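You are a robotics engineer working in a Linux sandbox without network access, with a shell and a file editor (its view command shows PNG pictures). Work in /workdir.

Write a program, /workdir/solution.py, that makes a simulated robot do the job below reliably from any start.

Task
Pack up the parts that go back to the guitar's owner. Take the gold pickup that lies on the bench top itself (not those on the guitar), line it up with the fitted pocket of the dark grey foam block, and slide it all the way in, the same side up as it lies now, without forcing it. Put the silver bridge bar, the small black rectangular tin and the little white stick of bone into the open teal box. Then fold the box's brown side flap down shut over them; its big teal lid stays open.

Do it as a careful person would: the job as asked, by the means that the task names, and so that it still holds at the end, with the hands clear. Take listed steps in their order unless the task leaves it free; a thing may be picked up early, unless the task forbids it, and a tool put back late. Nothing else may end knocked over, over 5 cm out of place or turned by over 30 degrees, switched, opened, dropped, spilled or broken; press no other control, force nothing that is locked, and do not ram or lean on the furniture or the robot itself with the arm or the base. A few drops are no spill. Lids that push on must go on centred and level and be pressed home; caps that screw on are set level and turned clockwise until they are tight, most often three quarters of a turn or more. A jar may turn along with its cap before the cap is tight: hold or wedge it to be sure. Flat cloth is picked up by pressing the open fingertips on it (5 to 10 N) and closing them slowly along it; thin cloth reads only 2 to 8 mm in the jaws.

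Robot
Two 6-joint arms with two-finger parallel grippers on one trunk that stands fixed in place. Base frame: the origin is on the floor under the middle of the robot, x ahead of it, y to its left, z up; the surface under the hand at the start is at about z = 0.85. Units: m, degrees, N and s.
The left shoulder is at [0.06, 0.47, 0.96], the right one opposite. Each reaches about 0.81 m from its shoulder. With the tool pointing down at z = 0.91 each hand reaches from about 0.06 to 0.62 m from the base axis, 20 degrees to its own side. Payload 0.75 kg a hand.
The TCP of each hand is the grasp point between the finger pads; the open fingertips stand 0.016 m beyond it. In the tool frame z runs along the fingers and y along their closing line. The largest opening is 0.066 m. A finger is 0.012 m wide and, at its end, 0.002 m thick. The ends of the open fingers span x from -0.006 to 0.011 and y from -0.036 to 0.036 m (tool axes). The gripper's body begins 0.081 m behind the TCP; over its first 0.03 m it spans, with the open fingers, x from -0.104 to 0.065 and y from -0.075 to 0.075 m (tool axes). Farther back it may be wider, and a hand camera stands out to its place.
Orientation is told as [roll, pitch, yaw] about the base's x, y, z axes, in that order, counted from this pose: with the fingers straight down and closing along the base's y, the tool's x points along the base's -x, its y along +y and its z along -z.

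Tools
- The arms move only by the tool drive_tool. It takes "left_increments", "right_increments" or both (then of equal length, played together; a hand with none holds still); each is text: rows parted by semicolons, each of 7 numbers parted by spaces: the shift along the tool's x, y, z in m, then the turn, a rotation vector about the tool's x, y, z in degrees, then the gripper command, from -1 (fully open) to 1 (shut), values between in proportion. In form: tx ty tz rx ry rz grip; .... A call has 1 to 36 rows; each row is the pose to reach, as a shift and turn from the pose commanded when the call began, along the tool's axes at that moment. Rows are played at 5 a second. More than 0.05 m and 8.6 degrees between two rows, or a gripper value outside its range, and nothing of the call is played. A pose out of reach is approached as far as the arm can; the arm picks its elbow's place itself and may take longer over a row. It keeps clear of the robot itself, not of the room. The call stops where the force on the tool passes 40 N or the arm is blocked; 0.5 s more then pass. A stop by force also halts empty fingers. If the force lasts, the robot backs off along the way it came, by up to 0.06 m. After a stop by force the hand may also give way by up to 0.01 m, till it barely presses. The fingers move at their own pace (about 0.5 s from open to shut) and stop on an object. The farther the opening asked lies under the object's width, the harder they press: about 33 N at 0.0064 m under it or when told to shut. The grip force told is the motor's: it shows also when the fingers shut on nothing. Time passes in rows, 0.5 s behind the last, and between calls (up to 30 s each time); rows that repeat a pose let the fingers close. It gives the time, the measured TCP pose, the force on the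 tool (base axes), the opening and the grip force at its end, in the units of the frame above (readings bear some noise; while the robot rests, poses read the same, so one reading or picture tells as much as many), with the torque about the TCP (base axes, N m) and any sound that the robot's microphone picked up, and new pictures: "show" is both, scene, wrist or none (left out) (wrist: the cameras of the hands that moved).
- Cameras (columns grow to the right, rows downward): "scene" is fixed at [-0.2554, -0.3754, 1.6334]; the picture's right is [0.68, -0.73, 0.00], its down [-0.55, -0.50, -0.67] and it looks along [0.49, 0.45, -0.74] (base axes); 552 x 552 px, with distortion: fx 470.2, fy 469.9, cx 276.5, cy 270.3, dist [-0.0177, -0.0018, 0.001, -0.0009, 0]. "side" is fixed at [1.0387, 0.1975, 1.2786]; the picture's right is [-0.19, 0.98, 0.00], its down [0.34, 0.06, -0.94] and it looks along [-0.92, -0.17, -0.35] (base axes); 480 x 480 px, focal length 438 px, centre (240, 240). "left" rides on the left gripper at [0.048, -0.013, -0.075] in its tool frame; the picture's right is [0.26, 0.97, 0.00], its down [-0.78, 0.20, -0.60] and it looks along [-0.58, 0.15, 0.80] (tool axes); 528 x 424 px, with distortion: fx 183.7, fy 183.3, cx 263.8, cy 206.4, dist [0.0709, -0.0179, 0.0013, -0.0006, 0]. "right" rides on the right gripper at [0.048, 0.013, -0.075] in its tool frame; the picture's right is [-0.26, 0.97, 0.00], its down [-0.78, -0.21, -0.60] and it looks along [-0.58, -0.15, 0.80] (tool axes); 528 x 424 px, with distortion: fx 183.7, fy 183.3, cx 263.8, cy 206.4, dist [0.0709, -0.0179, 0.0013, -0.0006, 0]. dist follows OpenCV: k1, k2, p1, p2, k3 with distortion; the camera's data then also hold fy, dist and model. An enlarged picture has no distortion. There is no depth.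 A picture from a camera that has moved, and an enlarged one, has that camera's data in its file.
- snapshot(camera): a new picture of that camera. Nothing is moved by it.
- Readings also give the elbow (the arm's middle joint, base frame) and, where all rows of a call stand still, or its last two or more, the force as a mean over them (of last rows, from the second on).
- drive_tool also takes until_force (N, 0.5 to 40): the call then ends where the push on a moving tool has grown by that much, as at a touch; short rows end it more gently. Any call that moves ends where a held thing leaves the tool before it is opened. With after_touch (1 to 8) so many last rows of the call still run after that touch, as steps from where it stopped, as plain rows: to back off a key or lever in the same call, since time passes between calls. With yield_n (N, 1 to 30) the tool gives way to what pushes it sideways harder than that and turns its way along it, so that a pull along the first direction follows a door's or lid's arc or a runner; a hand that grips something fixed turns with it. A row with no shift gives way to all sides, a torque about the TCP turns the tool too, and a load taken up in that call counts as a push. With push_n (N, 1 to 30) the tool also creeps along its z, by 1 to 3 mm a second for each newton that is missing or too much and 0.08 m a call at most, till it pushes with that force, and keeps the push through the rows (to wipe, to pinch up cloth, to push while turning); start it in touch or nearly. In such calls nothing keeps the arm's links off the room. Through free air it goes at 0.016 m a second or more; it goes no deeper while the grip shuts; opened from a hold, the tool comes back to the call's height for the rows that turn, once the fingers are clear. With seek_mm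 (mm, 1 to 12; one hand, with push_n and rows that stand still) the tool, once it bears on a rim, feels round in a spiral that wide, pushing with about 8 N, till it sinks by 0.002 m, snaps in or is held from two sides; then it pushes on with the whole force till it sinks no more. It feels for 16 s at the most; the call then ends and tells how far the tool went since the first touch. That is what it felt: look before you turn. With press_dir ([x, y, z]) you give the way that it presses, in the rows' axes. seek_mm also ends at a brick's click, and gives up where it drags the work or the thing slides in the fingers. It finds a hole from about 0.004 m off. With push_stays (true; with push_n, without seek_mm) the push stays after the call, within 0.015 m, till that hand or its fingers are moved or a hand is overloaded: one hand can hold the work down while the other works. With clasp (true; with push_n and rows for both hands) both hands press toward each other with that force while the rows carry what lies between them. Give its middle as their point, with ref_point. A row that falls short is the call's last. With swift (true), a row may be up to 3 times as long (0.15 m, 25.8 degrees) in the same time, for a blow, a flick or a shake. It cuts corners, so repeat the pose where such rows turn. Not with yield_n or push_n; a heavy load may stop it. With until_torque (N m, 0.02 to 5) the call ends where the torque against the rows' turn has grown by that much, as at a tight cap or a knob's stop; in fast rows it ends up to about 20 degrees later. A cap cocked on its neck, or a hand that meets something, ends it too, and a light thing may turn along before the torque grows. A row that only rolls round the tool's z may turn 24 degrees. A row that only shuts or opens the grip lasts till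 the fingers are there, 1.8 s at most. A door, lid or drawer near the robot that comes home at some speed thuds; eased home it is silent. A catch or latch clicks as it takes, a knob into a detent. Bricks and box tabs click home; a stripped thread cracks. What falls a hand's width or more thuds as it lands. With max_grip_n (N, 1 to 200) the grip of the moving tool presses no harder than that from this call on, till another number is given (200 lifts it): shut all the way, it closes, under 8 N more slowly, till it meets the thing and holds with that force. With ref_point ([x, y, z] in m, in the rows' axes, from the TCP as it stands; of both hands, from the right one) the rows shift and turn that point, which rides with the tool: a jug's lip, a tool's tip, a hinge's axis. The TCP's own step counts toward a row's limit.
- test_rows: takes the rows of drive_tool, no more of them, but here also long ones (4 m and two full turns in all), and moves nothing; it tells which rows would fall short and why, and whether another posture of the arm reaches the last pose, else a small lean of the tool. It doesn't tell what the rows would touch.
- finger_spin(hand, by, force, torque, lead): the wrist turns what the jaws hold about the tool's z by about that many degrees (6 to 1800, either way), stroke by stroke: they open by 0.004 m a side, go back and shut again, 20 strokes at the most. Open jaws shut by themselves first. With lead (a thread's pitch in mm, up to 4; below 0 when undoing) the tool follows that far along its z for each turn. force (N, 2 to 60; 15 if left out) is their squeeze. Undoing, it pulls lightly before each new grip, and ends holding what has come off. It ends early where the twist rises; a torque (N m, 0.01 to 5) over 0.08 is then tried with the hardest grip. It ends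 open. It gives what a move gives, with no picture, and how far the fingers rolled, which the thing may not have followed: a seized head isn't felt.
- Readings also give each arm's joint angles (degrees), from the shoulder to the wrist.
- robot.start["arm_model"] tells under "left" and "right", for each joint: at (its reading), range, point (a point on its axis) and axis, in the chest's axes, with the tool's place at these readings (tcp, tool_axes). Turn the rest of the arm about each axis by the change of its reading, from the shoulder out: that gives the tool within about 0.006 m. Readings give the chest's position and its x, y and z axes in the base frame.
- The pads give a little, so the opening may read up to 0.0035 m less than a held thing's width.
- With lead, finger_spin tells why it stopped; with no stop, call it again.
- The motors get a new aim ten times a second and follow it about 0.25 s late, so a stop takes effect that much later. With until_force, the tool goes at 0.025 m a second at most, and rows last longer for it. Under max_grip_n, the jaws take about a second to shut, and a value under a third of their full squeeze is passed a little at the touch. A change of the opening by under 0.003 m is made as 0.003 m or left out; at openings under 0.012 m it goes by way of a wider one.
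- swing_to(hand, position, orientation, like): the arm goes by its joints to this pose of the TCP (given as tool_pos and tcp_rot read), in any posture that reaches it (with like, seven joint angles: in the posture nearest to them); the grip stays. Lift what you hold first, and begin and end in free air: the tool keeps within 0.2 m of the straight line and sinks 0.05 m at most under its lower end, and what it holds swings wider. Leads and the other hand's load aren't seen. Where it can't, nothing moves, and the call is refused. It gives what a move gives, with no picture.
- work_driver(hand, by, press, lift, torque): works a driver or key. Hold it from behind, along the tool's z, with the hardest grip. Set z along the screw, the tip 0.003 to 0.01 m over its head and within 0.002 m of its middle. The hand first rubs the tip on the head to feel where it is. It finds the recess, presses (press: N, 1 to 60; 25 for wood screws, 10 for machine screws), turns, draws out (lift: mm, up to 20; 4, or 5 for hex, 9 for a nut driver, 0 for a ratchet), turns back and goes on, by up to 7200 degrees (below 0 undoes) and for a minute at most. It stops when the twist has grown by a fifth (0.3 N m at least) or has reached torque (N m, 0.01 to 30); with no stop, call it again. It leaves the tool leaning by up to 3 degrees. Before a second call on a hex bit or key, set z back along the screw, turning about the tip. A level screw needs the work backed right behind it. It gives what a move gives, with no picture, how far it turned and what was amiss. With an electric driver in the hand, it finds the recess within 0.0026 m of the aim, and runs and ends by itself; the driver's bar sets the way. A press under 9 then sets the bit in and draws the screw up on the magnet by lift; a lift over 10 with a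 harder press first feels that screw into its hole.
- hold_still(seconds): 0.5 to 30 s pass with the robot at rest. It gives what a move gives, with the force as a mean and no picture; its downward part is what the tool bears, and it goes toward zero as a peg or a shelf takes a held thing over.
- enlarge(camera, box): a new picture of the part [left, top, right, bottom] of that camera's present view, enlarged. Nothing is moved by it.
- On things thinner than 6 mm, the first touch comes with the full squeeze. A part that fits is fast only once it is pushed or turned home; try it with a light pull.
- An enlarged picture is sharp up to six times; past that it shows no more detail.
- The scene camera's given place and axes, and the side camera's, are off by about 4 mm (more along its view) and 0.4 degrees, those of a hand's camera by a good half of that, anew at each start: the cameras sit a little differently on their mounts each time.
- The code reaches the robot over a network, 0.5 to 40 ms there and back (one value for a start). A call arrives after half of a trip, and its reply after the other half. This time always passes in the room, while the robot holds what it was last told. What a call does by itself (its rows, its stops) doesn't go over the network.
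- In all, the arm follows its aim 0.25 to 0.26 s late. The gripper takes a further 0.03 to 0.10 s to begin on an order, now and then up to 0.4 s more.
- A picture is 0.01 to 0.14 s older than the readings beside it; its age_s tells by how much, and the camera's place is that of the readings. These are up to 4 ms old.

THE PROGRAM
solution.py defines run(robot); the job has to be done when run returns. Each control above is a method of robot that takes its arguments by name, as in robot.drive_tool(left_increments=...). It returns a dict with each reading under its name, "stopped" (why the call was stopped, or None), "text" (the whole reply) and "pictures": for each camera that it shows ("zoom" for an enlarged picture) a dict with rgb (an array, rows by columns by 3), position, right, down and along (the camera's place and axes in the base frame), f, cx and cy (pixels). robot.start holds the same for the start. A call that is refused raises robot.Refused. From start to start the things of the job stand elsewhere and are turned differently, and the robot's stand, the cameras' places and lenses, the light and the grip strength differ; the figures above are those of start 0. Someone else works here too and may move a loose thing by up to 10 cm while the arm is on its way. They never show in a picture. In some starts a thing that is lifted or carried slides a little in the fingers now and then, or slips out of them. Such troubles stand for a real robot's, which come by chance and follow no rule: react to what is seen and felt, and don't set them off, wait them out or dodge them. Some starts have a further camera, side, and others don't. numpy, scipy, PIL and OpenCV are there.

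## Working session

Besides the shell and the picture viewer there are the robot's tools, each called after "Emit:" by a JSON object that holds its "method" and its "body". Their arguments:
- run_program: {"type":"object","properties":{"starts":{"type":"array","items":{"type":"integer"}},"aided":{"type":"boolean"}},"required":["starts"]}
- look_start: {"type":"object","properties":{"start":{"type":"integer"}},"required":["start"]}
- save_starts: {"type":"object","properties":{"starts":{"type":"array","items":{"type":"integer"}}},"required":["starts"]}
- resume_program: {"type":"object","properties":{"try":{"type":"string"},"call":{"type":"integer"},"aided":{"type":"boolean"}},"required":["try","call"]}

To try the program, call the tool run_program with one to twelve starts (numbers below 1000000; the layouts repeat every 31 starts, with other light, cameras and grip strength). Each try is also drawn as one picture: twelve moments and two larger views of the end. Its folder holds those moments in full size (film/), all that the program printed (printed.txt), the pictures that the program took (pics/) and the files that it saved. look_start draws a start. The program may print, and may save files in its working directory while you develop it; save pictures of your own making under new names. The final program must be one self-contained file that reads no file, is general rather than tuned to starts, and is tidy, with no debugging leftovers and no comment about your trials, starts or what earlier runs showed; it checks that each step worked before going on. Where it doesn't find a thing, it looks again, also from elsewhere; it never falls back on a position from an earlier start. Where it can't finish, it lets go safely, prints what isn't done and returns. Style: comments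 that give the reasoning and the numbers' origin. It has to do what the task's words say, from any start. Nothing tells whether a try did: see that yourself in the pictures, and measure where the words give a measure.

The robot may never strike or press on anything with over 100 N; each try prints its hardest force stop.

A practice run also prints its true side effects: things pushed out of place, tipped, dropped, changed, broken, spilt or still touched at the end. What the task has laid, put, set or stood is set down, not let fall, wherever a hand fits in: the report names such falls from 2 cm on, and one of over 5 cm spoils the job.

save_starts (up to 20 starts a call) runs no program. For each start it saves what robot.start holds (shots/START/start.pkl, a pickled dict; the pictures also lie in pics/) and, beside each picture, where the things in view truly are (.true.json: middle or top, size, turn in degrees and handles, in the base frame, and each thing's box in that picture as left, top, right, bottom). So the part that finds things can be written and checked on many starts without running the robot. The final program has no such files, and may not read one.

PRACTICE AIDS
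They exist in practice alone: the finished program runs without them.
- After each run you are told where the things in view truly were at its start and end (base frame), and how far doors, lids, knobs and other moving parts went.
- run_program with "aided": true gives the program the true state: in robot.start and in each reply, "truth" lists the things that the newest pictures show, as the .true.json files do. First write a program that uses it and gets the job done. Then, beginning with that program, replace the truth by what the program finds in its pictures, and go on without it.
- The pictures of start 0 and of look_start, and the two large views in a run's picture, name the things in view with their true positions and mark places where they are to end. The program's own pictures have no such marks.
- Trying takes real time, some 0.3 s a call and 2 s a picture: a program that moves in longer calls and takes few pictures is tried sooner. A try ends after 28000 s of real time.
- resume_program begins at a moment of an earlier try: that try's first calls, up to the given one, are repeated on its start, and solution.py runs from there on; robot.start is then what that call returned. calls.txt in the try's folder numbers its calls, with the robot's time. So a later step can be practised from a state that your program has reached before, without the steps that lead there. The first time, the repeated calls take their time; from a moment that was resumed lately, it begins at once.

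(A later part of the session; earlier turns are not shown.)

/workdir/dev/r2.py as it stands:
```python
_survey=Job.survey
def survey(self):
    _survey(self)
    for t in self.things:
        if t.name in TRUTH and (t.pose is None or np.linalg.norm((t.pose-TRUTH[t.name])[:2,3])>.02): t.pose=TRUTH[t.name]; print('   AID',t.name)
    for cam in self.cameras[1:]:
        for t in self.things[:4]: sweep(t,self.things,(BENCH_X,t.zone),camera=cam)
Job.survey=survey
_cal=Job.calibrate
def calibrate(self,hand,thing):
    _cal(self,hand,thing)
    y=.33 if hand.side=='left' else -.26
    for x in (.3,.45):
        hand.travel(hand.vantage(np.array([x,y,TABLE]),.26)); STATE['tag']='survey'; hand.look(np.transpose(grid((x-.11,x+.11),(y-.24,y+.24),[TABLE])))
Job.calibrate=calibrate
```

Emit:
{"method": "run_program", "body": {"starts": [9,26,17,7], "aided": true}}

```text
start 9: the program ran to its end; ended at 404 s after 252 calls; force stops 0; side effects: bone nut was dropped, not set down; picture: runs/010_start9/film.png
truly, at the start (base frame, m): new neck pickup middle [0.332, 0.492, 0.865], turned 155.0 degrees; foam tray pocket top [0.351, 0.154, 0.854], turned -115.0 degrees; nickel guitar bridge middle [0.32, -0.202, 0.857], turned -166.0 degrees; pickup box top [0.282, -0.062, 0.853], turned -160.0 degrees; pick tin middle [0.434, -0.188, 0.854], turned -166.0 degrees; bone nut blank middle [0.411, -0.254, 0.854], turned -121.0 degrees; box flap middle [0.359, -0.034, 0.932], turned to 126.0 degrees (shut 0.0, open 170.0); box lid middle [0.316, -0.158, 0.974], turned to 118.2 degrees (shut 0.0, open 175.0); pickup box middle [0.282, -0.062, 0.878], turned -160.0 degrees; pick tin lid middle [0.434, -0.188, 0.86], turned to -0.0 degrees (shut 0.0,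 open 120.0); foam tray middle [0.355, 0.153, 0.862], turned -115.0 degrees; guitar pick middle [0.496, -0.2, 0.851], turned -80.0 degrees; guitar pick middle [0.496, -0.271, 0.851], turned 40.0 degrees; gold control knob middle [0.502, -0.015, 0.857], turned -90.0 degrees; gold control knob middle [0.498, 0.222, 0.857], turned -90.0 degrees; alcohol pad dish middle [0.615, -0.24, 0.858], turned -90.0 degrees
truly, at the end (base frame, m): new neck pickup middle [0.35, 0.157, 0.869], turned 65.0 degrees; foam tray pocket top [0.351, 0.157, 0.854], turned -115.0 degrees; nickel guitar bridge middle [0.32, -0.202, 0.857], turned -166.0 degrees; pickup box top [0.282, -0.061, 0.853], turned -160.0 degrees; pick tin middle [0.274, -0.049, 0.857], turned 19.0 degrees; bone nut blank middle [0.37, -0.029, 0.853], turned 30.0 degrees; box flap middle [0.314, -0.049, 0.907], turned to -0.0 degrees (shut 0.0, open 170.0); felt oil dauber middle [0.51, 0.48, 0.877], turned -55.0 degrees; box lid middle [0.317, -0.157, 0.974], turned to 118.3 degrees (shut 0.0, open 175.0); soldering block middle [0.52, -0.435, 0.859], turned -90.0 degrees; felt polishing block middle [0.525, 0.565, 0.864], turned -114.0 degrees; brass wool tip cleaner middle [0.55, -0.62, 0.863], turned -90.0 degrees; oil pad tin middle [0.53, 0.66, 0.856], turned -90.0 degrees; guitar pick middle [0.496, -0.271, 0.851], turned 40.0 degrees; gold control knob middle [0.535, 0.33, 0.857], turned -90.0 degrees; foam tray middle [0.354, 0.156, 0.862], turned -115.0 degrees
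truly, parts that move: box flap turns from 0 (shut) to 170 (open) degrees: 126 at the start, -0 to 126 on the way, -0 at the end; box lid turns from 0 (shut) to 175 (open) degrees: 118.2 at the start, 118.2 to 118.3 on the way, 118.3 at the end; pick tin lid turns from 0 (shut) to 120 (open) degrees: -0 at the start, -0 to -0 on the way, -0 at the end; neck tone pot shaft turns from 0 (shut) to 300 (open) degrees: 95 at the start, 95 to 95 on the way, 95 at the end; bridge tone pot shaft turns from 0 (shut) to 300 (open) degrees: 205 at the start, 205 to 205 on the way, 205 at the end; vibrato arm turns from 0 (shut) to 130 (open) degrees: 0 at the start, 0 to 0 on the way, 0 at the end
29 -> 29.0
== FAILED
== fold_flap [] t 377.4 cpu 70
  [85] t380 r spot box 0.84 d[ 0.   0.2 -0.3] err [ 4.9 -7.6 -0.3] yaw 0.3
  grip 0 -> 0.0
  contact move miss [-0.7 -0.4 -8.1] F [6.1, 6.8, 13.8]
  grip 66 -> 66.1
   truth box flap -0.0
flap -0.7844139459191544
  grip 66 -> 66.1
{'pu': ([0.854, 0.884], 0), 'box flap': -0.0, 'box lid': 118.3, 'pick tin lid': -0.0}

start 26: the program ran to its end; ended at 351 s after 218 calls; force stops 0; side effects: none; picture: runs/010_start26/film.png
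truly, at the start (base frame, m): new neck pickup middle [0.408, 0.362, 0.865], turned -57.0 degrees; foam tray pocket top [0.274, 0.154, 0.854], turned 136.0 degrees; nickel guitar bridge middle [0.295, -0.311, 0.857], turned 168.0 degrees; pickup box top [0.321, -0.127, 0.853], turned -166.0 degrees; pick tin middle [0.408, -0.271, 0.854], turned -157.0 degrees; bone nut blank middle [0.305, -0.37, 0.854], turned 63.0 degrees; box flap middle [0.401, -0.107, 0.932], turned to 126.0 degrees (shut 0.0, open 170.0); box lid middle [0.345, -0.227, 0.974], turned to 118.2 degrees (shut 0.0, open 175.0); pick tin lid middle [0.408, -0.271, 0.86], turned to -0.0 degrees (shut 0.0, open 120.0); guitar pick middle [0.496, -0.3, 0.851], turned -80.0 degrees; guitar pick middle [0.496, -0.371, 0.851], turned 40.0 degrees; foam tray middle [0.272, 0.151, 0.862], turned 136.0 degrees; pickup box middle [0.321, -0.127, 0.878], turned -166.0 degrees; alcohol pad dish middle [0.615, -0.34, 0.858], turned -90.0 degrees; guitar pick middle [0.592, -0.43, 0.853], turned 110.0 degrees; gold control knob middle [0.498, 0.122, 0.857], turned -90.0 degrees
truly, at the end (base frame, m): new neck pickup middle [0.273, 0.156, 0.869], turned -44.0 degrees; foam tray pocket top [0.273, 0.156, 0.854], turned 136.0 degrees; nickel guitar bridge middle [0.359, -0.312, 0.857], turned 164.0 degrees; pickup box top [0.32, -0.127, 0.853], turned -166.0 degrees; pick tin middle [0.309, -0.109, 0.857], turned 14.0 degrees; bone nut blank middle [0.316, -0.158, 0.857], turned -164.0 degrees; box flap middle [0.353, -0.118, 0.907], turned to -0.0 degrees (shut 0.0, open 170.0); box lid middle [0.345, -0.226, 0.974], turned to 118.3 degrees (shut 0.0, open 175.0); soldering block middle [0.52, -0.535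, 0.859], turned -90.0 degrees; guitar pick middle [0.496, -0.371, 0.851], turned 40.0 degrees; felt oil dauber middle [0.51, 0.38, 0.877], turned -55.0 degrees; felt polishing block middle [0.525, 0.465, 0.864], turned -114.0 degrees; oil pad tin middle [0.53, 0.56, 0.856], turned -90.0 degrees; guitar pick middle [0.496, -0.3, 0.851], turned -80.0 degrees; gold guitar bridge middle [0.505, 0.695, 0.857], turned -76.0 degrees; guitar pick middle [0.592, -0.43, 0.853], turned 110.0 degrees
truly, parts that move: box flap turns from 0 (shut) to 170 (open) degrees: 126 at the start, -0 to 126 on the way, -0 at the end; box lid turns from 0 (shut) to 175 (open) degrees: 118.2 at the start, 118.2 to 118.3 on the way, 118.3 at the end; pick tin lid turns from 0 (shut) to 120 (open) degrees: -0 at the start, -0 to -0 on the way, -0 at the end; neck tone pot shaft turns from 0 (shut) to 300 (open) degrees: 95 at the start, 95 to 95 on the way, 95 at the end; meter key slides from 0 (shut) to 2 (open) mm: -0 at the start, -0 to -0 on the way, -0 at the end; vibrato arm turns from 0 (shut) to 130 (open) degrees: 0 at the start, 0 to 0 on the way, 0 at the end
9.5 -7.7  1.6] yaw 0.5
== fold_flap [] t 323.7 cpu 63
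  [72] t326 r spot box 0.71 d[0.4 0.7 0.3] err [-8.7 -8.5  0.3] yaw -0.3
  grip 0 -> 0.0
  contact move miss [-1.4  0.5 -9.1] F [5.8, 5.8, 20.9]
  grip 66 -> 65.9
   truth box flap -0.0
flap 0.17285396267284386
  grip 66 -> 65.9
{'pu': ([0.854, 0.884], 0), 'box flap': -0.0, 'box lid': 118.3, 'pick tin lid': -0.0}

start 17: the program ran to its end; ended at 298 s after 160 calls; force stops 0; side effects: none; picture: runs/010_start17/film.png
truly, at the start (base frame, m): new neck pickup middle [0.455, 0.395, 0.865], turned -90.0 degrees; foam tray pocket top [0.427, 0.187, 0.854], turned 50.0 degrees; nickel guitar bridge middle [0.412, -0.152, 0.857], turned -66.0 degrees; pickup box top [0.467, -0.02, 0.853], turned -90.0 degrees; pick tin middle [0.481, -0.193, 0.854], turned -44.0 degrees; bone nut blank middle [0.415, -0.26, 0.854], turned -1.0 degrees; box flap middle [0.466, 0.063, 0.932], turned to 126.0 degrees (shut 0.0, open 170.0); foam tray middle [0.424, 0.188, 0.862], turned 50.0 degrees; pick tin lid middle [0.481, -0.193, 0.86], turned to -0.0 degrees (shut 0.0, open 120.0); pickup box middle [0.467, -0.02, 0.878], turned -90.0 degrees; box lid middle [0.569, -0.02, 0.974], turned to 118.2 degrees (shut 0.0, open 175.0); guitar pick middle [0.546, -0.2, 0.851], turned -80.0 degrees; gold control knob middle [0.548, 0.222, 0.857], turned -90.0 degrees; guitar pick middle [0.546, -0.271, 0.851], turned 40.0 degrees; gold control knob middle [0.57, 0.26, 0.857], turned -90.0 degrees; gold control knob middle [0.552, -0.015, 0.857], turned -90.0 degrees
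truly, at the end (base frame, m): new neck pickup middle [0.424, 0.187, 0.869], turned -130.0 degrees; foam tray pocket top [0.425, 0.187, 0.854], turned 50.0 degrees; nickel guitar bridge middle [0.463, -0.011, 0.86], turned 0.0 degrees; pickup box top [0.467, -0.024, 0.853], turned -90.0 degrees; pick tin middle [0.466, -0.049, 0.857], turned 89.0 degrees; bone nut blank middle [0.512, -0.043, 0.857], turned 91.0 degrees; box flap middle [0.466, 0.011, 0.907], turned to -0.0 degrees (shut 0.0, open 170.0); felt oil dauber middle [0.56, 0.48, 0.877], turned -55.0 degrees; soldering block middle [0.57, -0.435, 0.859], turned -90.0 degrees; felt polishing block middle [0.575, 0.565, 0.864], turned -114.0 degrees; foam tray middle [0.421, 0.189, 0.862], turned 50.0 degrees; brass wool tip cleaner middle [0.6, -0.62, 0.863], turned -90.0 degrees; guitar pick middle [0.546, -0.271, 0.851], turned 40.0 degrees; oil pad tin middle [0.58, 0.66, 0.856], turned -90.0 degrees
truly, parts that move: box flap turns from 0 (shut) to 170 (open) degrees: 126 at the start, -0 to 126 on the way, -0 at the end; pick tin lid turns from 0 (shut) to 120 (open) degrees: -0 at the start, -0 to 0.5 on the way, -0 at the end; box lid turns from 0 (shut) to 175 (open) degrees: 118.2 at the start, 118.2 to 118.3 on the way, 118.3 at the end; neck tone pot shaft turns from 0 (shut) to 300 (open) degrees: 95 at the start, 95 to 95 on the way, 95 at the end; vibrato arm turns from 0 (shut) to 130 (open) degrees: 0 at the start, 0 to 0 on the way, 0 at the end
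= fold_flap [] t 250.8 cpu 60
  grip 66 -> 65.9
  [57] t265 l spot box 0.91 d[-0.1  2.7 -2.1] err [-2.8 -3.5 -2.1] yaw -0.4
  grip 0 -> 0.0
  contact move miss [-0.6  0.9 -6.7] F [13.5, -16.2, 13.9]
  grip 66 -> 65.7
   truth box flap -0.0
flap -0.3368777161129117
  grip 66 -> 65.7
{'pu': ([0.854, 0.884], 0), 'box flap': -0.0, 'pick tin lid': -0.0, 'box lid': 118.3}

start 7: the program ran to its end; ended at 348 s after 201 calls; force stops 0; side effects: none; picture: runs/010_start7/film.png
truly, at the start (base frame, m): new neck pickup middle [0.405, 0.253, 0.865], turned 32.0 degrees; foam tray pocket top [0.41, 0.122, 0.854], turned 156.0 degrees; nickel guitar bridge middle [0.423, -0.329, 0.857], turned 44.0 degrees; pickup box top [0.413, -0.082, 0.853], turned 64.0 degrees; pick tin middle [0.44, -0.212, 0.854], turned -13.0 degrees; bone nut blank middle [0.506, -0.445, 0.854], turned 15.0 degrees; box flap middle [0.377, -0.157, 0.932], turned to 126.0 degrees (shut 0.0, open 170.0); box lid middle [0.321, -0.037, 0.974], turned to 118.2 degrees (shut 0.0, open 175.0); pick tin lid middle [0.44, -0.213, 0.86], turned to -0.0 degrees (shut 0.0, open 120.0); pickup box middle [0.413, -0.082, 0.878], turned 64.0 degrees; foam tray middle [0.41, 0.118, 0.862], turned 156.0 degrees; guitar pick middle [0.546, -0.3, 0.851], turned -80.0 degrees; guitar pick middle [0.546, -0.371, 0.851], turned 40.0 degrees; gold control knob middle [0.548, 0.122, 0.857], turned -90.0 degrees; gold control knob middle [0.552, -0.115, 0.857], turned -90.0 degrees; gold control knob middle [0.57, 0.16, 0.857], turned -90.0 degrees
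truly, at the end (base frame, m): new neck pickup middle [0.41, 0.12, 0.869], turned -25.0 degrees; foam tray pocket top [0.41, 0.121, 0.854], turned 156.0 degrees; nickel guitar bridge middle [0.411, -0.092, 0.86], turned -25.0 degrees; pickup box top [0.416, -0.075, 0.853], turned 65.0 degrees; pick tin middle [0.426, -0.058, 0.857], turned -24.0 degrees; bone nut blank middle [0.384, -0.035, 0.857], turned 66.0 degrees; box flap middle [0.402, -0.106, 0.907], turned to -0.0 degrees (shut 0.0, open 170.0); felt oil dauber middle [0.56, 0.38, 0.877], turned -55.0 degrees; felt polishing block middle [0.575, 0.465, 0.864], turned -114.0 degrees; soldering block middle [0.57, -0.535, 0.859], turned -90.0 degrees; guitar pick middle [0.546, -0.371, 0.851], turned 40.0 degrees; oil pad tin middle [0.58, 0.56, 0.856], turned -90.0 degrees; guitar pick middle [0.546, -0.3, 0.851], turned -80.0 degrees
truly, parts that move: box flap turns from 0 (shut) to 170 (open) degrees: 126 at the start, -0 to 126.1 on the way, -0 at the end; box lid turns from 0 (shut) to 175 (open) degrees: 118.2 at the start, 118.2 to 118.5 on the way, 118.5 at the end; pick tin lid turns from 0 (shut) to 120 (open) degrees: -0 at the start, -0 to 0.7 on the way, -0 at the end; neck tone pot shaft turns from 0 (shut) to 300 (open) degrees: 95 at the start, 95 to 95 on the way, 95 at the end; vibrato arm turns from 0 (shut) to 130 (open) degrees: 0 at the start, 0 to 0 on the way, 0 at the end
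6]
  grip 66 -> 65.7
   truth moved bridge [2. 8.] yaw 1 [0.853, 0.867] 0
   truth moved box [2. 8.] yaw 1 None None
   truth moved tin [1. 8.] yaw 2 [0.853, 0.861] 0
   truth moved bone [1. 7.] yaw 2 [0.853, 0.861] 0
   truth box flap -0.0
flap 0.9510316966109744
  grip 66 -> 65.7
{'pu': ([0.854, 0.884], 0), 'box flap': -0.0, 'box lid': 118.5, 'pick tin lid': -0.0}
```

```bash
cd /workdir && wc -l src/*.py dev/hook.py dev/r2.py && cat src/a_head.py src/b_arm.py
```

```text
   67 src/a_head.py
  165 src/b_arm.py
  233 src/c_view.py
  115 src/d_things.py
  201 src/e_hand.py
  132 src/f_plan.py
   92 src/g_eyes.py
  260 src/h_job.py
   83 dev/hook.py
   15 dev/r2.py
 1363 total
import numpy as np
import cv2
from scipy.optimize import least_squares
from scipy.spatial.transform import Rotation

TABLE = 0.85  # height of the bench top
MM = 0.001
DEG = np.pi / 180
WIDE_OPEN = 0.066


class Trouble(Exception):
    """A step did not work out; the text says why."""


# ----------------------------------------------------------------------------
# Poses are 4 x 4 matrices. Every helper also takes whole stacks of them.
# ----------------------------------------------------------------------------

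def shift(x=0.0, y=0.0, z=0.0):
    x, y, z = np.broadcast_arrays(x, y, z)
    pose = np.tile(np.eye(4), x.shape + (1, 1))
    pose[..., 0, 3], pose[..., 1, 3], pose[..., 2, 3] = x, y, z
    return pose


def turn(axis, angle):
    i, j = {"x": (1, 2), "y": (2, 0), "z": (0, 1)}[axis]
    pose = np.tile(np.eye(4), np.shape(angle) + (1, 1))
    pose[..., i, i] = pose[..., j, j] = np.cos(angle)
    pose[..., j, i], pose[..., i, j] = np.sin(angle), -np.sin(angle)
    return pose


def flat(x, y, yaw, z=TABLE):
    """Pose of a thing that lies level."""
    return shift(x, y, z) @ turn("z", yaw)


def nudge(step):
    """Pose from three shifts and a rotation vector."""
    pose = shift(*step[:3])
    pose[:3, :3] = Rotation.from_rotvec(step[3:]).as_matrix()
    return pose


def as_step(pose):
    """The reverse of nudge."""
    return np.concatenate([pose[..., :3, 3], Rotation.from_matrix(pose[..., :3, :3]).as_rotvec()], -1)


def carry(pose, points):
    return points @ np.swapaxes(pose[..., :3, :3], -1, -2) + pose[..., None, :3, 3]


def yaw_of(pose):
    return np.arctan2(pose[..., 1, 0], pose[..., 0, 0])


def grid(*axes):
    """Every combination of the given values, as one flat array per axis."""
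    return [a.ravel() for a in np.meshgrid(*axes, indexing="ij")]


inverse = np.linalg.inv
DOWN = turn("y", np.pi)  # the tool at roll, pitch, yaw = 0
TIP = shift(3 * MM, 0, 16 * MM)  # the middle between the fingertips, in the tool frame


# ----------------------------------------------------------------------------
# The arm
# ----------------------------------------------------------------------------

class Arm:
    """One arm in joint angles: waist, shoulder, elbow, forearm roll, wrist, spin.

    The motors read some degrees beside the true angles. That offset is found
    with the hand camera (calibrate); every pose outside this class is a true one.
    """

    # The told ranges less a margin; elbow and wrist stay clear of straight,
    # where the robot could flip into another posture.
    LOW = np.array([-150, -65, 14, -80, 14, -163]) * DEG
    HIGH = np.array([150, 76, 150, 80, 117, 163]) * DEG
    # Friction holds a joint this far behind its command, whichever way it goes.
    BAND = np.array([0.12, 0.8, 0.38, 0.1, 0.1, 0.1]) * DEG
    # Usual size of the six joint offsets and of the shoulder's and elbow's sag.
    OFFSET_SPREAD = np.array([0.8, 1, 1.2, 2.5, 2.5, 3, 1, 1]) * DEG

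    def __init__(self, robot, side):
        self.robot, self.side = robot, side
        model = robot.start["arm_model"][side]
        shoulder, elbow, wrist = np.array(model["point"])[[1, 3, 5]]
        self.shoulder = shoulder + robot.start["chest position"]
        self.links = [np.linalg.norm(d) for d in
                      (elbow - shoulder, wrist - elbow, model["tcp"] - wrist)]
        self.offset = np.zeros(8)
        self.opening = WIDE_OPEN
        self.note(robot.start)
        self.command = self.motors.copy()
        self.droop = np.zeros(6)  # how far the motors rest from their command, friction apart
        self.slack = np.zeros(6)  # the way each joint went last, from -1 to 1

    def frames(self, q):
        """Poses of the forearm (at the elbow) and of the tool."""
        q = np.moveaxis(q, -1, 0)
        forearm = (shift(*self.shoulder) @ turn("z", q[0]) @ turn("y", q[1])
                   @ shift(z=self.links[0]) @ turn("y", q[2]))
        return forearm, (forearm @ shift(z=self.links[1]) @ turn("z", q[3])
                         @ turn("y", q[4]) @ turn("z", q[5]) @ shift(z=self.links[2]))

    def pose_at(self, q):
        return self.frames(q)[1]

    def joints_for(self, pose):
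        """Closed-form inverse kinematics; too far a pose gives a straight elbow."""
        a, b, c = self.links
        x, y, z = np.moveaxis(pose[..., :3, 3] - c * pose[..., :3, 2] - self.shoulder, -1, 0)
        waist = np.arctan2(y, x)
        elbow = np.arccos(np.clip((x * x + y * y + z * z - a * a - b * b) / (2 * a * b), -1, 1))
        lean = np.arctan2(np.hypot(x, y), z) - np.arctan2(b * np.sin(elbow), a + b * np.cos(elbow))
        m = turn("y", -lean - elbow) @ turn("z", -waist) @ pose
        return np.stack([waist, lean, elbow, np.arctan2(m[..., 1, 2], m[..., 0, 2]),
                         np.arccos(np.clip(m[..., 2, 2], -1, 1)),
                         np.arctan2(m[..., 2, 1], -m[..., 2, 0])], -1)

    def error(self, q, offset=None):
        """True angles less motor angles. Sag grows with the link's lever."""
        offset = self.offset if offset is None else offset
        fore = np.sin(q[..., 1] + q[..., 2])
        error = np.zeros_like(q) + offset[:6]
        error[..., 1] += offset[6] * (np.sin(q[..., 1]) + fore - 1.3)
        error[..., 2] += offset[7] * (fore - 0.9)
        return error

    def spare(self, q):
        """How far the joint nearest to a limit is from it; below 0 is out of reach."""
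        motors = q - self.error(q)
        return np.minimum(motors - self.LOW, self.HIGH - motors).min(-1)

    @property
    def q(self):
        return self.motors + self.error(self.motors)

    @property
    def pose(self):
        return self.pose_at(self.q)

    def note(self, reply):
        self.read = shift(*reply[self.side + "_tool_pos"])
        self.read[:3, :3] = Rotation.from_euler(
            "xyz", reply[self.side + "_tcp_rot"], degrees=True).as_matrix() @ DOWN[:3, :3]
        self.motors = self.joints_for(self.read)
        self.width = reply[self.side + "_width"]

    def play(self, commands):
        """One drive_tool call through the given motor angles."""
        back = inverse(self.pose_at(self.command))
        steps = as_step(back @ self.pose_at(np.array(commands)))
        grip = np.clip(1 - 2 * self.opening / WIDE_OPEN, -1, 1)
        rows = "; ".join(" ".join(f"{v:.5f}" for v in (*s[:3], *s[3:] / DEG, grip)) for s in steps)
        reply = self.robot.drive_tool(**{self.side + "_increments": rows})
        self.note(reply)
        self.command = commands[-1]
        if reply["stopped"]:
            self.command, self.slack = self.motors + self.droop, np.zeros(6)
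            raise Trouble(f"the {self.side} arm was stopped ({reply['stopped']})")

    def set_opening(self, opening):
        self.opening = opening
        self.play([self.command] * 2)

    def subdivide(self, path, stride):
        """Even steps along a path of joint angles: stride metres or 7 degrees at most."""
        fine = np.vstack([path[0], *(np.linspace(a, b, 20)[1:] for a, b in zip(path, path[1:]))])
        poses = self.pose_at(fine)
        moved, turned = np.linalg.norm(as_step(inverse(poses[:-1]) @ poses[1:]).reshape(-1, 2, 3), axis=2).T
        length = np.r_[0, np.cumsum(np.maximum(moved / stride, turned / (7 * DEG)) + 1e-9)]
        marks = np.linspace(0, length[-1], int(length[-1]) + 2)
        return np.stack([np.interp(marks, length, joint) for joint in fine.T], 1)

    def follow(self, path, stride=0.025, free=True):
        """Go through the true joint angles of path, stride metres a row.

        What is left over after a free move is droop and is made up for from then
        on. A move into contact teaches nothing: the soft arm just presses, with
        about 1 N for each millimetre that it is held back.
        """
        aims = self.subdivide(np.vstack([self.q, path]), stride)
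        ease = np.array([[0.6], [0.9], [1]])  # so that the joints do not coast past the end
        aims = np.vstack([aims[1:-1], aims[-2] + ease * (aims[-1] - aims[-2])])
        aims -= self.error(aims - self.error(aims))
        for part in np.array_split(aims, -(-len(aims) // 22)):  # 22 rows turn under 180 degrees
            commands = []
            for last, aim in zip([self.motors, *part], part):
                self.slack = np.clip(self.slack + (aim - last) / (0.03 * DEG), -1, 1)
                commands.append(aim + self.droop + self.BAND * self.slack)
            self.play(commands)
            if free:
                self.droop = np.clip(self.droop + 0.85 * (aim - self.motors), -3 * DEG, 3 * DEG)

    def miss(self, q):
        """From the fingertips to where they would be at q."""
        return (self.pose_at(q) @ TIP - self.pose @ TIP)[:3, 3]

    def settle(self, q, within=MM):
        for _ in range(4):
            if np.linalg.norm(self.miss(q)) < within:
                break
            self.follow([q], 0.005)

    def calibrate(self, looks, anchor):
        """Find the offsets with which all looks show one thing lying level on the bench.

        A look holds the motor angles, the thing's pose in the tool frame and its
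        covariance. No look can tell the waist's offset, so the thing is tied loosely to
        anchor, its place as known so far. Returns the thing's pose and the worst miss
        in standard deviations.
        """
        motors, seen, covariance = (np.array(part) for part in zip(*looks))
        model_noise = np.diag(np.repeat([0.5 * MM, 0.2 * DEG], 3) ** 2)
        whiten = inverse(np.linalg.cholesky(covariance + model_noise))

        def misses(v):
            poses = self.pose_at(motors + self.error(motors, v[:8])) @ seen
            steps = whiten @ as_step(inverse(poses) @ flat(*v[8:]))[..., None]
            return np.r_[np.arctan((v[8:10] - anchor) / (8 * MM)), v[:8] / self.OFFSET_SPREAD, steps.ravel()]

        rough = self.pose_at(motors[0] + self.error(motors[0])) @ seen[0]
        fit = least_squares(misses, np.r_[self.offset, rough[:2, 3], yaw_of(rough)], x_scale=0.01)
        self.offset = fit.x[:8]
        return flat(*fit.x[8:]), np.abs(fit.fun).max()
```

```bash
cd /workdir && cat src/c_view.py src/d_things.py
```

```text
# ----------------------------------------------------------------------------
# Pictures, and fitting the edges of a known shape to them
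# ----------------------------------------------------------------------------

def camera_pose(picture):
    pose = shift(*picture["position"])
    axes = np.array([picture["right"], picture["down"], picture["along"]], float).T
    pose[:3, :3] = Rotation.from_matrix(axes).as_matrix()
    return pose


class View:
    """An enlarged picture, which is a plain pinhole one, with its camera's pose."""

    def __init__(self, picture, pose):
        self.image = cv2.GaussianBlur(picture["rgb"].astype(np.float32), (0, 0), 0.8)
        self.size = np.array(self.image.shape[1::-1])
        self.focal, self.centre = picture["f"], np.array([picture["cx"], picture["cy"]])
        self.pose = pose
        self.free = np.ones(self.image.shape[:2], np.uint8)  # 0 where something is in the way

    def pixels(self, points):
        local = (points - self.pose[:3, 3]) @ self.pose[:3, :3]
        return local[..., :2] / np.maximum(local[..., 2:], MM) * self.focal + self.centre

    def scale(self, point):
        """Pixels per metre at that point."""
        return self.focal / max((point - self.pose[:3, 3]) @ self.pose[:3, 2], 0.02)

    def hide(self, points):
        hull = cv2.convexHull(np.clip(self.pixels(points), -20000, 20000).astype(np.int32))
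        cv2.fillConvexPoly(self.free, hull, 0)

    def shows(self, pixels):
        return (look_up(self.free, pixels) > 0) & (np.abs(pixels - self.size / 2) < self.size / 2 - 3).all(-1)


class Camera:
    def __init__(self, robot, name):
        self.robot, self.name = robot, name
        picture = robot.start["pictures"][name]
        self.plain = View(picture, camera_pose(picture))

    def zoom(self, points):
        """An enlarged picture that just holds the points, as far as they are in sight."""
        size = self.plain.size
        pixels = np.clip(self.plain.pixels(points), 0, size)
        low, high = pixels.min(0), pixels.max(0)
        extent = size * np.clip(((high - low) / size).max(), 1 / 6, 0.9)  # sharp up to six times
        corner = np.clip((low + high - extent) / 2, 0, size - extent)
        reply = self.robot.enlarge(camera=self.name, box=[int(v) for v in (*corner, *corner + extent)])
        return View(reply["pictures"]["zoom"], self.plain.pose)


def look_up(image, pixels):
    column, row = np.moveaxis((pixels + 0.5).astype(np.int32), -1, 0)
    return image[np.clip(row, 0, image.shape[0] - 1), np.clip(column, 0, image.shape[1] - 1)]


# A paint says how the logarithms of red, green and blue rise on stepping onto a face,
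# in either of two ways. Steps of logarithms do not change with exposure or colour
# cast. The weights make a clear edge come to about 1.
BRIGHTER, REDDER, GREENER = np.array([(1, 1, 1), (5, 0, -5), (-4, 4, 0)])
PAINTS = np.array([(1.3 * BRIGHTER, -1.3 * BRIGHTER),
                   (-0.6 * BRIGHTER, -0.6 * BRIGHTER),
                   (2 * BRIGHTER, 2 * BRIGHTER),
                   (REDDER, BRIGHTER),  # the card's inside may be lit to white
                   (REDDER, GREENER),  # gold is greener than the bench's wooden edge
                   (GREENER, GREENER),
                   (-0.6 * BRIGHTER, -GREENER)], np.float32)  # black is no darker than teal, but less green
ANY, DARK, LIGHT, BROWN, GOLD, TEAL, BLACK = range(7)


class Shape:
    """A thing as painted flat faces (given in mm), sampled along their edges.

    An edge counts only where another paint or the background lies beyond it, which
    keeps the many inner edges of the small parts out. Blanks only hide other faces.
    """

    def __init__(self, faces, blanks=(), spacing=1.2):
        self.spacing = spacing * MM
        samples, triangles = [], []
        for index, (corners, paint) in enumerate([*faces, *blanks]):
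            corners = np.array(corners, float)
            triangles += [(*corners[0], *b, *c, index, paint) for b, c in zip(corners[1:], corners[2:])]
            for a, b in zip(corners, np.roll(corners, -1, 0)) if index < len(faces) else ():
                length = np.linalg.norm(b - a)
                along, inward = (b - a) / length, corners.mean(0) - a
                inward -= along * (inward @ along)
                samples += [(*point, *along, *inward / np.linalg.norm(inward), index, paint)
                            for point in np.linspace(a, b, 2 * round(length / spacing) + 1)[1::2]]
        samples, triangles = np.array(samples), np.array(triangles)
        self.points, self.along, self.inward = samples[:, :3] * MM, samples[:, 3:6], samples[:, 6:9]
        self.face, self.paint = samples[:, 9:].T.astype(int)
        self.triangles = triangles[:, :9].reshape(-1, 3, 3) * MM
        self.owners = np.vstack([triangles[:, 9:], [-1, -1]])  # face and paint; last: background

    def first_hit(self, eye, points):
        """Face and paint that each ray from eye meets first (Moeller-Trumbore)."""
        a, b, c = np.moveaxis(self.triangles, 1, 0)
        rays, across = points - eye, np.cross(eye - a, b - a)
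        det = rays @ np.cross(c - a, b - a).T + 1e-30
        u, v = rays @ np.cross(c - a, eye - a).T / det, rays @ across.T / det
        far = ((c - a) * across).sum(-1) / det
        far = np.where((u >= 0) & (v >= 0) & (u + v <= 1) & (far > 0), far, np.inf)
        return self.owners[np.c_[far, np.full(len(far), 1e9)].argmin(1)].T

    def edges(self, view, pose):
        """The edge points that count in this view, their paints, and the way onto their face."""
        eye = (inverse(pose) @ view.pose)[:3, 3]
        across = np.cross(self.along, self.points - eye)
        across /= np.linalg.norm(across, axis=1, keepdims=True) + 1e-12
        across *= np.where((across * self.inward).sum(1, keepdims=True) < 0, -1, 1)
        own = self.first_hit(eye, self.points + 0.5 * MM * self.inward)[0] == self.face
        counts = own & (self.first_hit(eye, self.points - 1.2 * MM * across)[1] != self.paint)
        return self.points[counts], self.paint[counts], self.along[counts], across[counts]


def find_edges(view, shape, pose, reach):
    """Search across each edge of the shape, reach metres each way, for the picture's edge.

    Gives the shape's points, the edge normals and edge pixels, and how clear each edge is.
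    """
    edges = shape.edges(view, pose)
    shown = view.shows(view.pixels(carry(pose, edges[0])))
    points, paint, along, across = (part[shown] for part in edges)
    if not len(points):
        return points, np.zeros((0, 2)), np.zeros((0, 2)), np.zeros(0)
    at, along, across = (view.pixels(carry(pose, points + 0.1 * MM * d)) for d in (0, along, across))
    along = (along - at) / (np.linalg.norm(along - at, axis=1, keepdims=True) + 1e-9)
    normal = along[:, ::-1] * [1, -1]
    normal *= np.where(((across - at) * normal).sum(1, keepdims=True) < 0, -1, 1)
    span = int(np.clip(np.ceil(reach * view.scale(pose[:3, 3])), 2, 60))
    wide = max(4, span // 2)  # half pixels; a far search looks for broad steps, not for print
    steps = np.arange(-2 * span - wide, 2 * span + wide + 1) / 2
    line = at[:, None] + normal[:, None] * steps[:, None]
    profile = np.mean([cv2.remap(view.image, (line + side * along[:, None]).astype(np.float32), None,
                                 cv2.INTER_LINEAR, borderMode=cv2.BORDER_REPLICATE)
                       for side in (-2, 0, 2)], 0)

    def step(values, half):
        return np.roll(values, -half, 1)[:, wide:-wide] - np.roll(values, half, 1)[:, wide:-wide]

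    slope = np.sqrt((step(profile, 1) ** 2).mean(-1))  # grey levels a pixel
    levels = np.log(profile + 10) @ PAINTS[paint].swapaxes(1, 2)
    rise = np.minimum(step(levels, 4), step(levels, wide)).max(-1)
    clear = np.minimum(slope, 25) * np.where(paint[:, None] == ANY, 1, np.clip(rise / 0.3, 0, 1))
    # Gold has inner edges close to its outline: take the first change of hue from outside.
    hue = profile[..., :1] - profile[..., 1:]
    change = np.minimum(np.maximum.accumulate(np.abs(hue - hue[:, :1]).max(-1), 1), 30)
    slope[paint == GOLD] = clear[paint == GOLD] = 1.5 * step(change, 1)[paint == GOLD]
    steps, rows = steps[wide:-wide], np.arange(len(points))
    best = (clear * np.exp(-(steps / span) ** 2)).argmax(1).clip(1, len(steps) - 2)
    weight = np.clip((clear[rows, best] - 1.5) / 3, 0, 1)
    for _ in range(4):  # the leaning toward near edges has shifted the peak: climb back
        best = (best - 1 + np.argmax([slope[rows, best + k] for k in (-1, 0, 1)], 0)).clip(1, len(steps) - 2)
    left, peak, right = (slope[rows, best + k] for k in (-1, 0, 1))
    between = np.clip(0.25 * (right - left) / (np.abs(2 * peak - left - right) + 1e-6), -0.25, 0.25)
    return points, normal, at + normal * (steps[best] + between)[:, None], weight


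class Sighting:
    """A shape fitted to a view, starting from a guess that is trusted to within doubt.

    doubt: standard deviations of three shifts and three turns in the shape's own axes.
    Leaves pose, its covariance, and support: the share of edge points that were found.
    """

    def __init__(self, view, shape, guess, doubt, reach):
        self.view, self.guess, self.pose = view, guess, guess
        prior = np.diag(1 / np.square(doubt))
        for span in np.geomspace(reach, 0.6 * MM, 7):
            points, normal, found, weight = find_edges(view, shape, self.pose, span)
            scale = view.scale(self.pose[:3, 3])
            noise = max(0.5, 0.2 * span * scale)
            for _ in range(4):  # Gauss-Newton steps with Cauchy weights
                to_camera = inverse(view.pose) @ self.pose
                x, y, z = carry(to_camera, points).T
                miss = ((found - view.pixels(carry(self.pose, points))) * normal).sum(1)
                pull = np.c_[normal, -(normal[:, 0] * x + normal[:, 1] * y) / z]
                pull = pull * (view.focal / z)[:, None] @ to_camera[:3, :3]
                jacobian = np.c_[pull, np.cross(points, pull)]
                # Neighbouring points share their errors: about five count as one.
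                weighted = jacobian.T * weight / (noise ** 2 + miss ** 2) / 5
                self.covariance = inverse(weighted @ jacobian + prior)
                self.pose = self.pose @ nudge(self.covariance @ (
                    weighted @ miss - prior @ as_step(inverse(guess) @ self.pose)))
        self.points = points
        self.found = (np.abs(miss) < max(1.0, 0.4 * shape.spacing * scale)) & (weight > 0.3)
        self.support = self.found.sum() / max(len(points), 0.2 * len(shape.points))


def likely_poses(view, shape, cells, yaws, grain, count):
    """Try the shape lying level on every cell at every yaw; return the best few poses.

    Each edge is probed a grain inside and a grain outside for the step of its paint.
    """
    cells = cells[view.shows(view.pixels(cells))]
    if not len(cells):
        return []
    smooth = cv2.GaussianBlur(view.image, (0, 0), 0.3 * grain * view.scale(cells.mean(0)))
    levels = (np.log(smooth + 10) @ PAINTS.swapaxes(1, 2)[:, None]).transpose(3, 1, 2, 0).reshape(2, -1)
    projection = (np.array([[view.focal, 0, view.centre[0]], [0, view.focal, view.centre[1]], [0, 0, 1]])
                  @ view.pose[:3, :3].T).T
    scores = np.zeros((len(cells), len(yaws)))
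    patches = (cells[:, :2] // 0.12) @ [100, 1]  # within a patch the same edges show
    for patch in np.unique(patches):
        near = patches == patch
        origins = ((cells[near] - view.pose[:3, 3]) @ projection).T.astype(np.float32)[..., None]
        for k, yaw in enumerate(yaws):
            edges = shape.edges(view, shift(*cells[near].mean(0)) @ turn("z", yaw))
            points, paint, _, across = (part[::len(part) // 40 + 1] for part in edges)
            rise, shown = 0, True
            for side in (1, -1):
                probes = carry(turn("z", yaw), points + side * grain * across) @ projection
                u, v, w = origins + probes.T.astype(np.float32)[:, None]
                u, v = (u / w + 0.5).astype(np.int32), (v / w + 0.5).astype(np.int32)
                index = v * view.size[0] + u
                shown &= (u >= 0) & (u < view.size[0]) & (v >= 0) & (v < view.size[1])
                shown &= view.free.take(index, mode="clip") > 0
                rise += side * levels.take(index * len(PAINTS) + paint, axis=1, mode="clip")
            rise = rise.max(0).clip(-0.5, 1)
            scores[near, k] = (rise * shown).sum(1) / np.maximum(shown.sum(1), 0.7 * len(points))
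    poses = []
    for _ in range(count):
        cell, k = np.unravel_index(scores.argmax(), scores.shape)
        poses.append(shift(*cells[cell]) @ turn("z", yaws[k]))
        scores[np.ix_(np.linalg.norm(cells - cells[cell], axis=1) < 4 * grain,
                      np.cos(yaws - yaws[k]) > 0.9)] = -1
    return poses


# ----------------------------------------------------------------------------
# The things, in mm, measured in enlarged pictures. Each has its origin on the
# bench under its middle, x along its length.
# ----------------------------------------------------------------------------

def rectangle(length, width, z, x=0.0, corner=0.0):
    """Level outline, with its corners cut off by corner."""
    a, b, c = length / 2, width / 2, corner
    half = np.array([(a, c - b), (a, b - c), (a - c, b), (c - a, b)] if c else [(a, -b), (a, b)])
    return np.array([(x + u, v, z) for u, v in (*half, *-half)])


def walls(foot, top, paint):
    return [([foot[i - 1], foot[i], top[i], top[i - 1]], paint) for i in range(len(top))]


def block(top, paint):
    """The faces of a solid that reaches from the outline top down to the bench."""
    return [(top, paint)] + walls(np.multiply(top, (1, 1, 0)), top, paint)


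def in_metres(frame):
    return np.c_[frame[:, :3], frame[:, 3] * (MM, MM, MM, 1)]


def slab(x, y, z, frame=np.eye(4)):
    """An obstacle that spans these ranges of the frame: its pose and its half sizes."""
    spans = np.array([x, y, z]) * MM
    return in_metres(frame) @ shift(*spans.mean(1)), np.ptp(spans, axis=1) / 2


class Thing:
    """grain: the step of a search for it. half_turn: it looks the same turned by 180 degrees."""

    def __init__(self, name, shape, size, grain, zone, solids=None, half_turn=True):
        self.name, self.shape, self.zone = name, shape, zone
        self.size, self.grain = np.array(size) * MM, grain * MM
        length, width, height = size
        self.solids = solids or [slab((-length / 2, length / 2), (-width / 2, width / 2), (0, height))]
        period = np.pi if half_turn else 2 * np.pi
        self.yaws = np.linspace(0, period, int(period * length / 2.5 / grain), endpoint=False)
        self.pose = None  # not found yet
        self.seen_by = None  # the hand whose camera gave the pose

    def outline(self, border=0.0):
        """Points that frame the thing for a picture."""
        return np.vstack([carry(self.pose, self.shape.points[::4]) + border * np.array(d)
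                          for d in ((1, 0, 0), (-1, 0, 0), (0, 1, 0), (0, -1, 0))])


# The box's flap hinges on its -x wall and its lid on its +y wall.
BOX_RIM, BOX_FLOOR = 56.5, 3.0
FLAP_HINGE = shift(-64.7, 0, 57)
FLAP = np.array([(-1.5, -63, 0.8), (61.7, -54.3, 0.8), (61.7, 51.9, 0.8), (-1.5, 62.5, 0.8)])
FLAP_OPEN = 126 * DEG
LID = shift(0, 66.9, 58) @ turn("z", -90 * DEG) @ turn("y", -118.2 * DEG)


def box_shape(flap_angle):
    rim = rectangle(130.2, 133.4, BOX_RIM)
    flap = carry(FLAP_HINGE @ turn("y", -flap_angle) @ shift(z=np.array([0, -0.3])), FLAP)
    lid = carry(LID, rectangle(138.7, 130, 1.9, x=66.35))
    tuck = carry(LID, np.array([(135.7, -62, 0), (135.7, 62, 0), (135.7, 62, -18), (135.7, -62, -18)]))
    lining = [(63.8, -65, BOX_FLOOR), (63.8, 65, BOX_FLOOR), (63.8, 65, 56.8), (63.8, -65, 56.8)]
    stripe = [(-65.1, -66.9, 0), (65.1, -66.9, 0), (65.1, -66.9, 7.1), (-65.1, -66.9, 7.1)]
    return Shape([*walls(rim * (1, 1, 0), rim, TEAL), (flap[0], TEAL), (flap[1], BROWN), (lid, TEAL),
                  (lining, BROWN), (stripe, BROWN)], [(rim * (1, 1, 0), TEAL), (tuck, TEAL)], spacing=3)


def box_solids(flap_angle):
    sides = [slab((-65, 65), (s * 64, s * 67), (0, 57)) for s in (1, -1)]
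    sides += [slab((s * 62, s * 65), (-67, 67), (0, 57)) for s in (1, -1)]
    return [*sides, slab((0, 136), (-65, 65), (-1, 2), LID), slab((133, 136), (-62, 62), (-19, 0), LID),
            slab((0, 62), (-62, 62), (-1, 1), FLAP_HINGE @ turn("y", -flap_angle))]


# The foam's origin is under the middle of its pocket.
FOAM_TOP, POCKET_FLOOR, POCKET = 24.6, 4.0, (71.6, 38.6)
FOAM_OUTLINE = [(-55.88, 59.49), (48.04, 65.89), (53.85, -58.8), (-45.62, -58.43)]
PICKUP_BODY = (70.0, 37.2, 17.4)


def foam_shape():
    pocket = [(rectangle(*POCKET, FOAM_TOP + 0.02), ANY), (rectangle(86.6, 13.9, FOAM_TOP + 0.01), ANY)]
    return Shape(block([(x, y, FOAM_TOP) for x, y in FOAM_OUTLINE], DARK) + pocket, spacing=1.8)


def pickup_shape():
    """It lies face down: two feet and the coiled cable stand up from its back."""
    top, cable = rectangle(70, 37.56, 17.4, corner=1.5), rectangle(72, 24, 25, corner=8)
    faces = [(top, GOLD), *walls(rectangle(69.8, 36.5, 0.5, corner=1.5), top, GOLD),
             *((rectangle(8.9, 12.2, 28.8, x), GOLD) for x in (-38, 38))]
    return Shape(faces, [(cable, GOLD), *walls(rectangle(68, 24, 17.4, corner=8), cable, GOLD)])


def flap_shape():
    """The flap alone, in the frame of its hinge."""
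    return Shape([(FLAP, ANY)], spacing=2)


def make_things():
    """zone: the range of y in which a thing is looked for first."""
    def part(name, outline, paint, size, grain):
        return Thing(name, Shape(block(outline, paint)), size, grain, (-0.5, -0.02))

    return (Thing("box", box_shape(FLAP_OPEN), (130, 134, BOX_RIM), 7, (-0.25, 0.15),
                  box_solids(FLAP_OPEN), half_turn=False),
            Thing("foam block", foam_shape(), (108, 126, FOAM_TOP), 5, (-0.03, 0.37),
                  [slab((-55, 53), (-59, 65), (0, FOAM_TOP))], half_turn=False),
            Thing("pickup", pickup_shape(), (85, 37.2, 29), 4, (0.15, 0.55)),
            part("bridge", rectangle(84, 12.3, 6.5, corner=3.5), ANY, (84, 12, 14), 3),  # saddles on a low bar
            part("tin", rectangle(44, 30, 10), BLACK, (44, 30, 10), 3),
            part("bone", rectangle(43, 5, 8), LIGHT, (43, 5, 8), 2))
```

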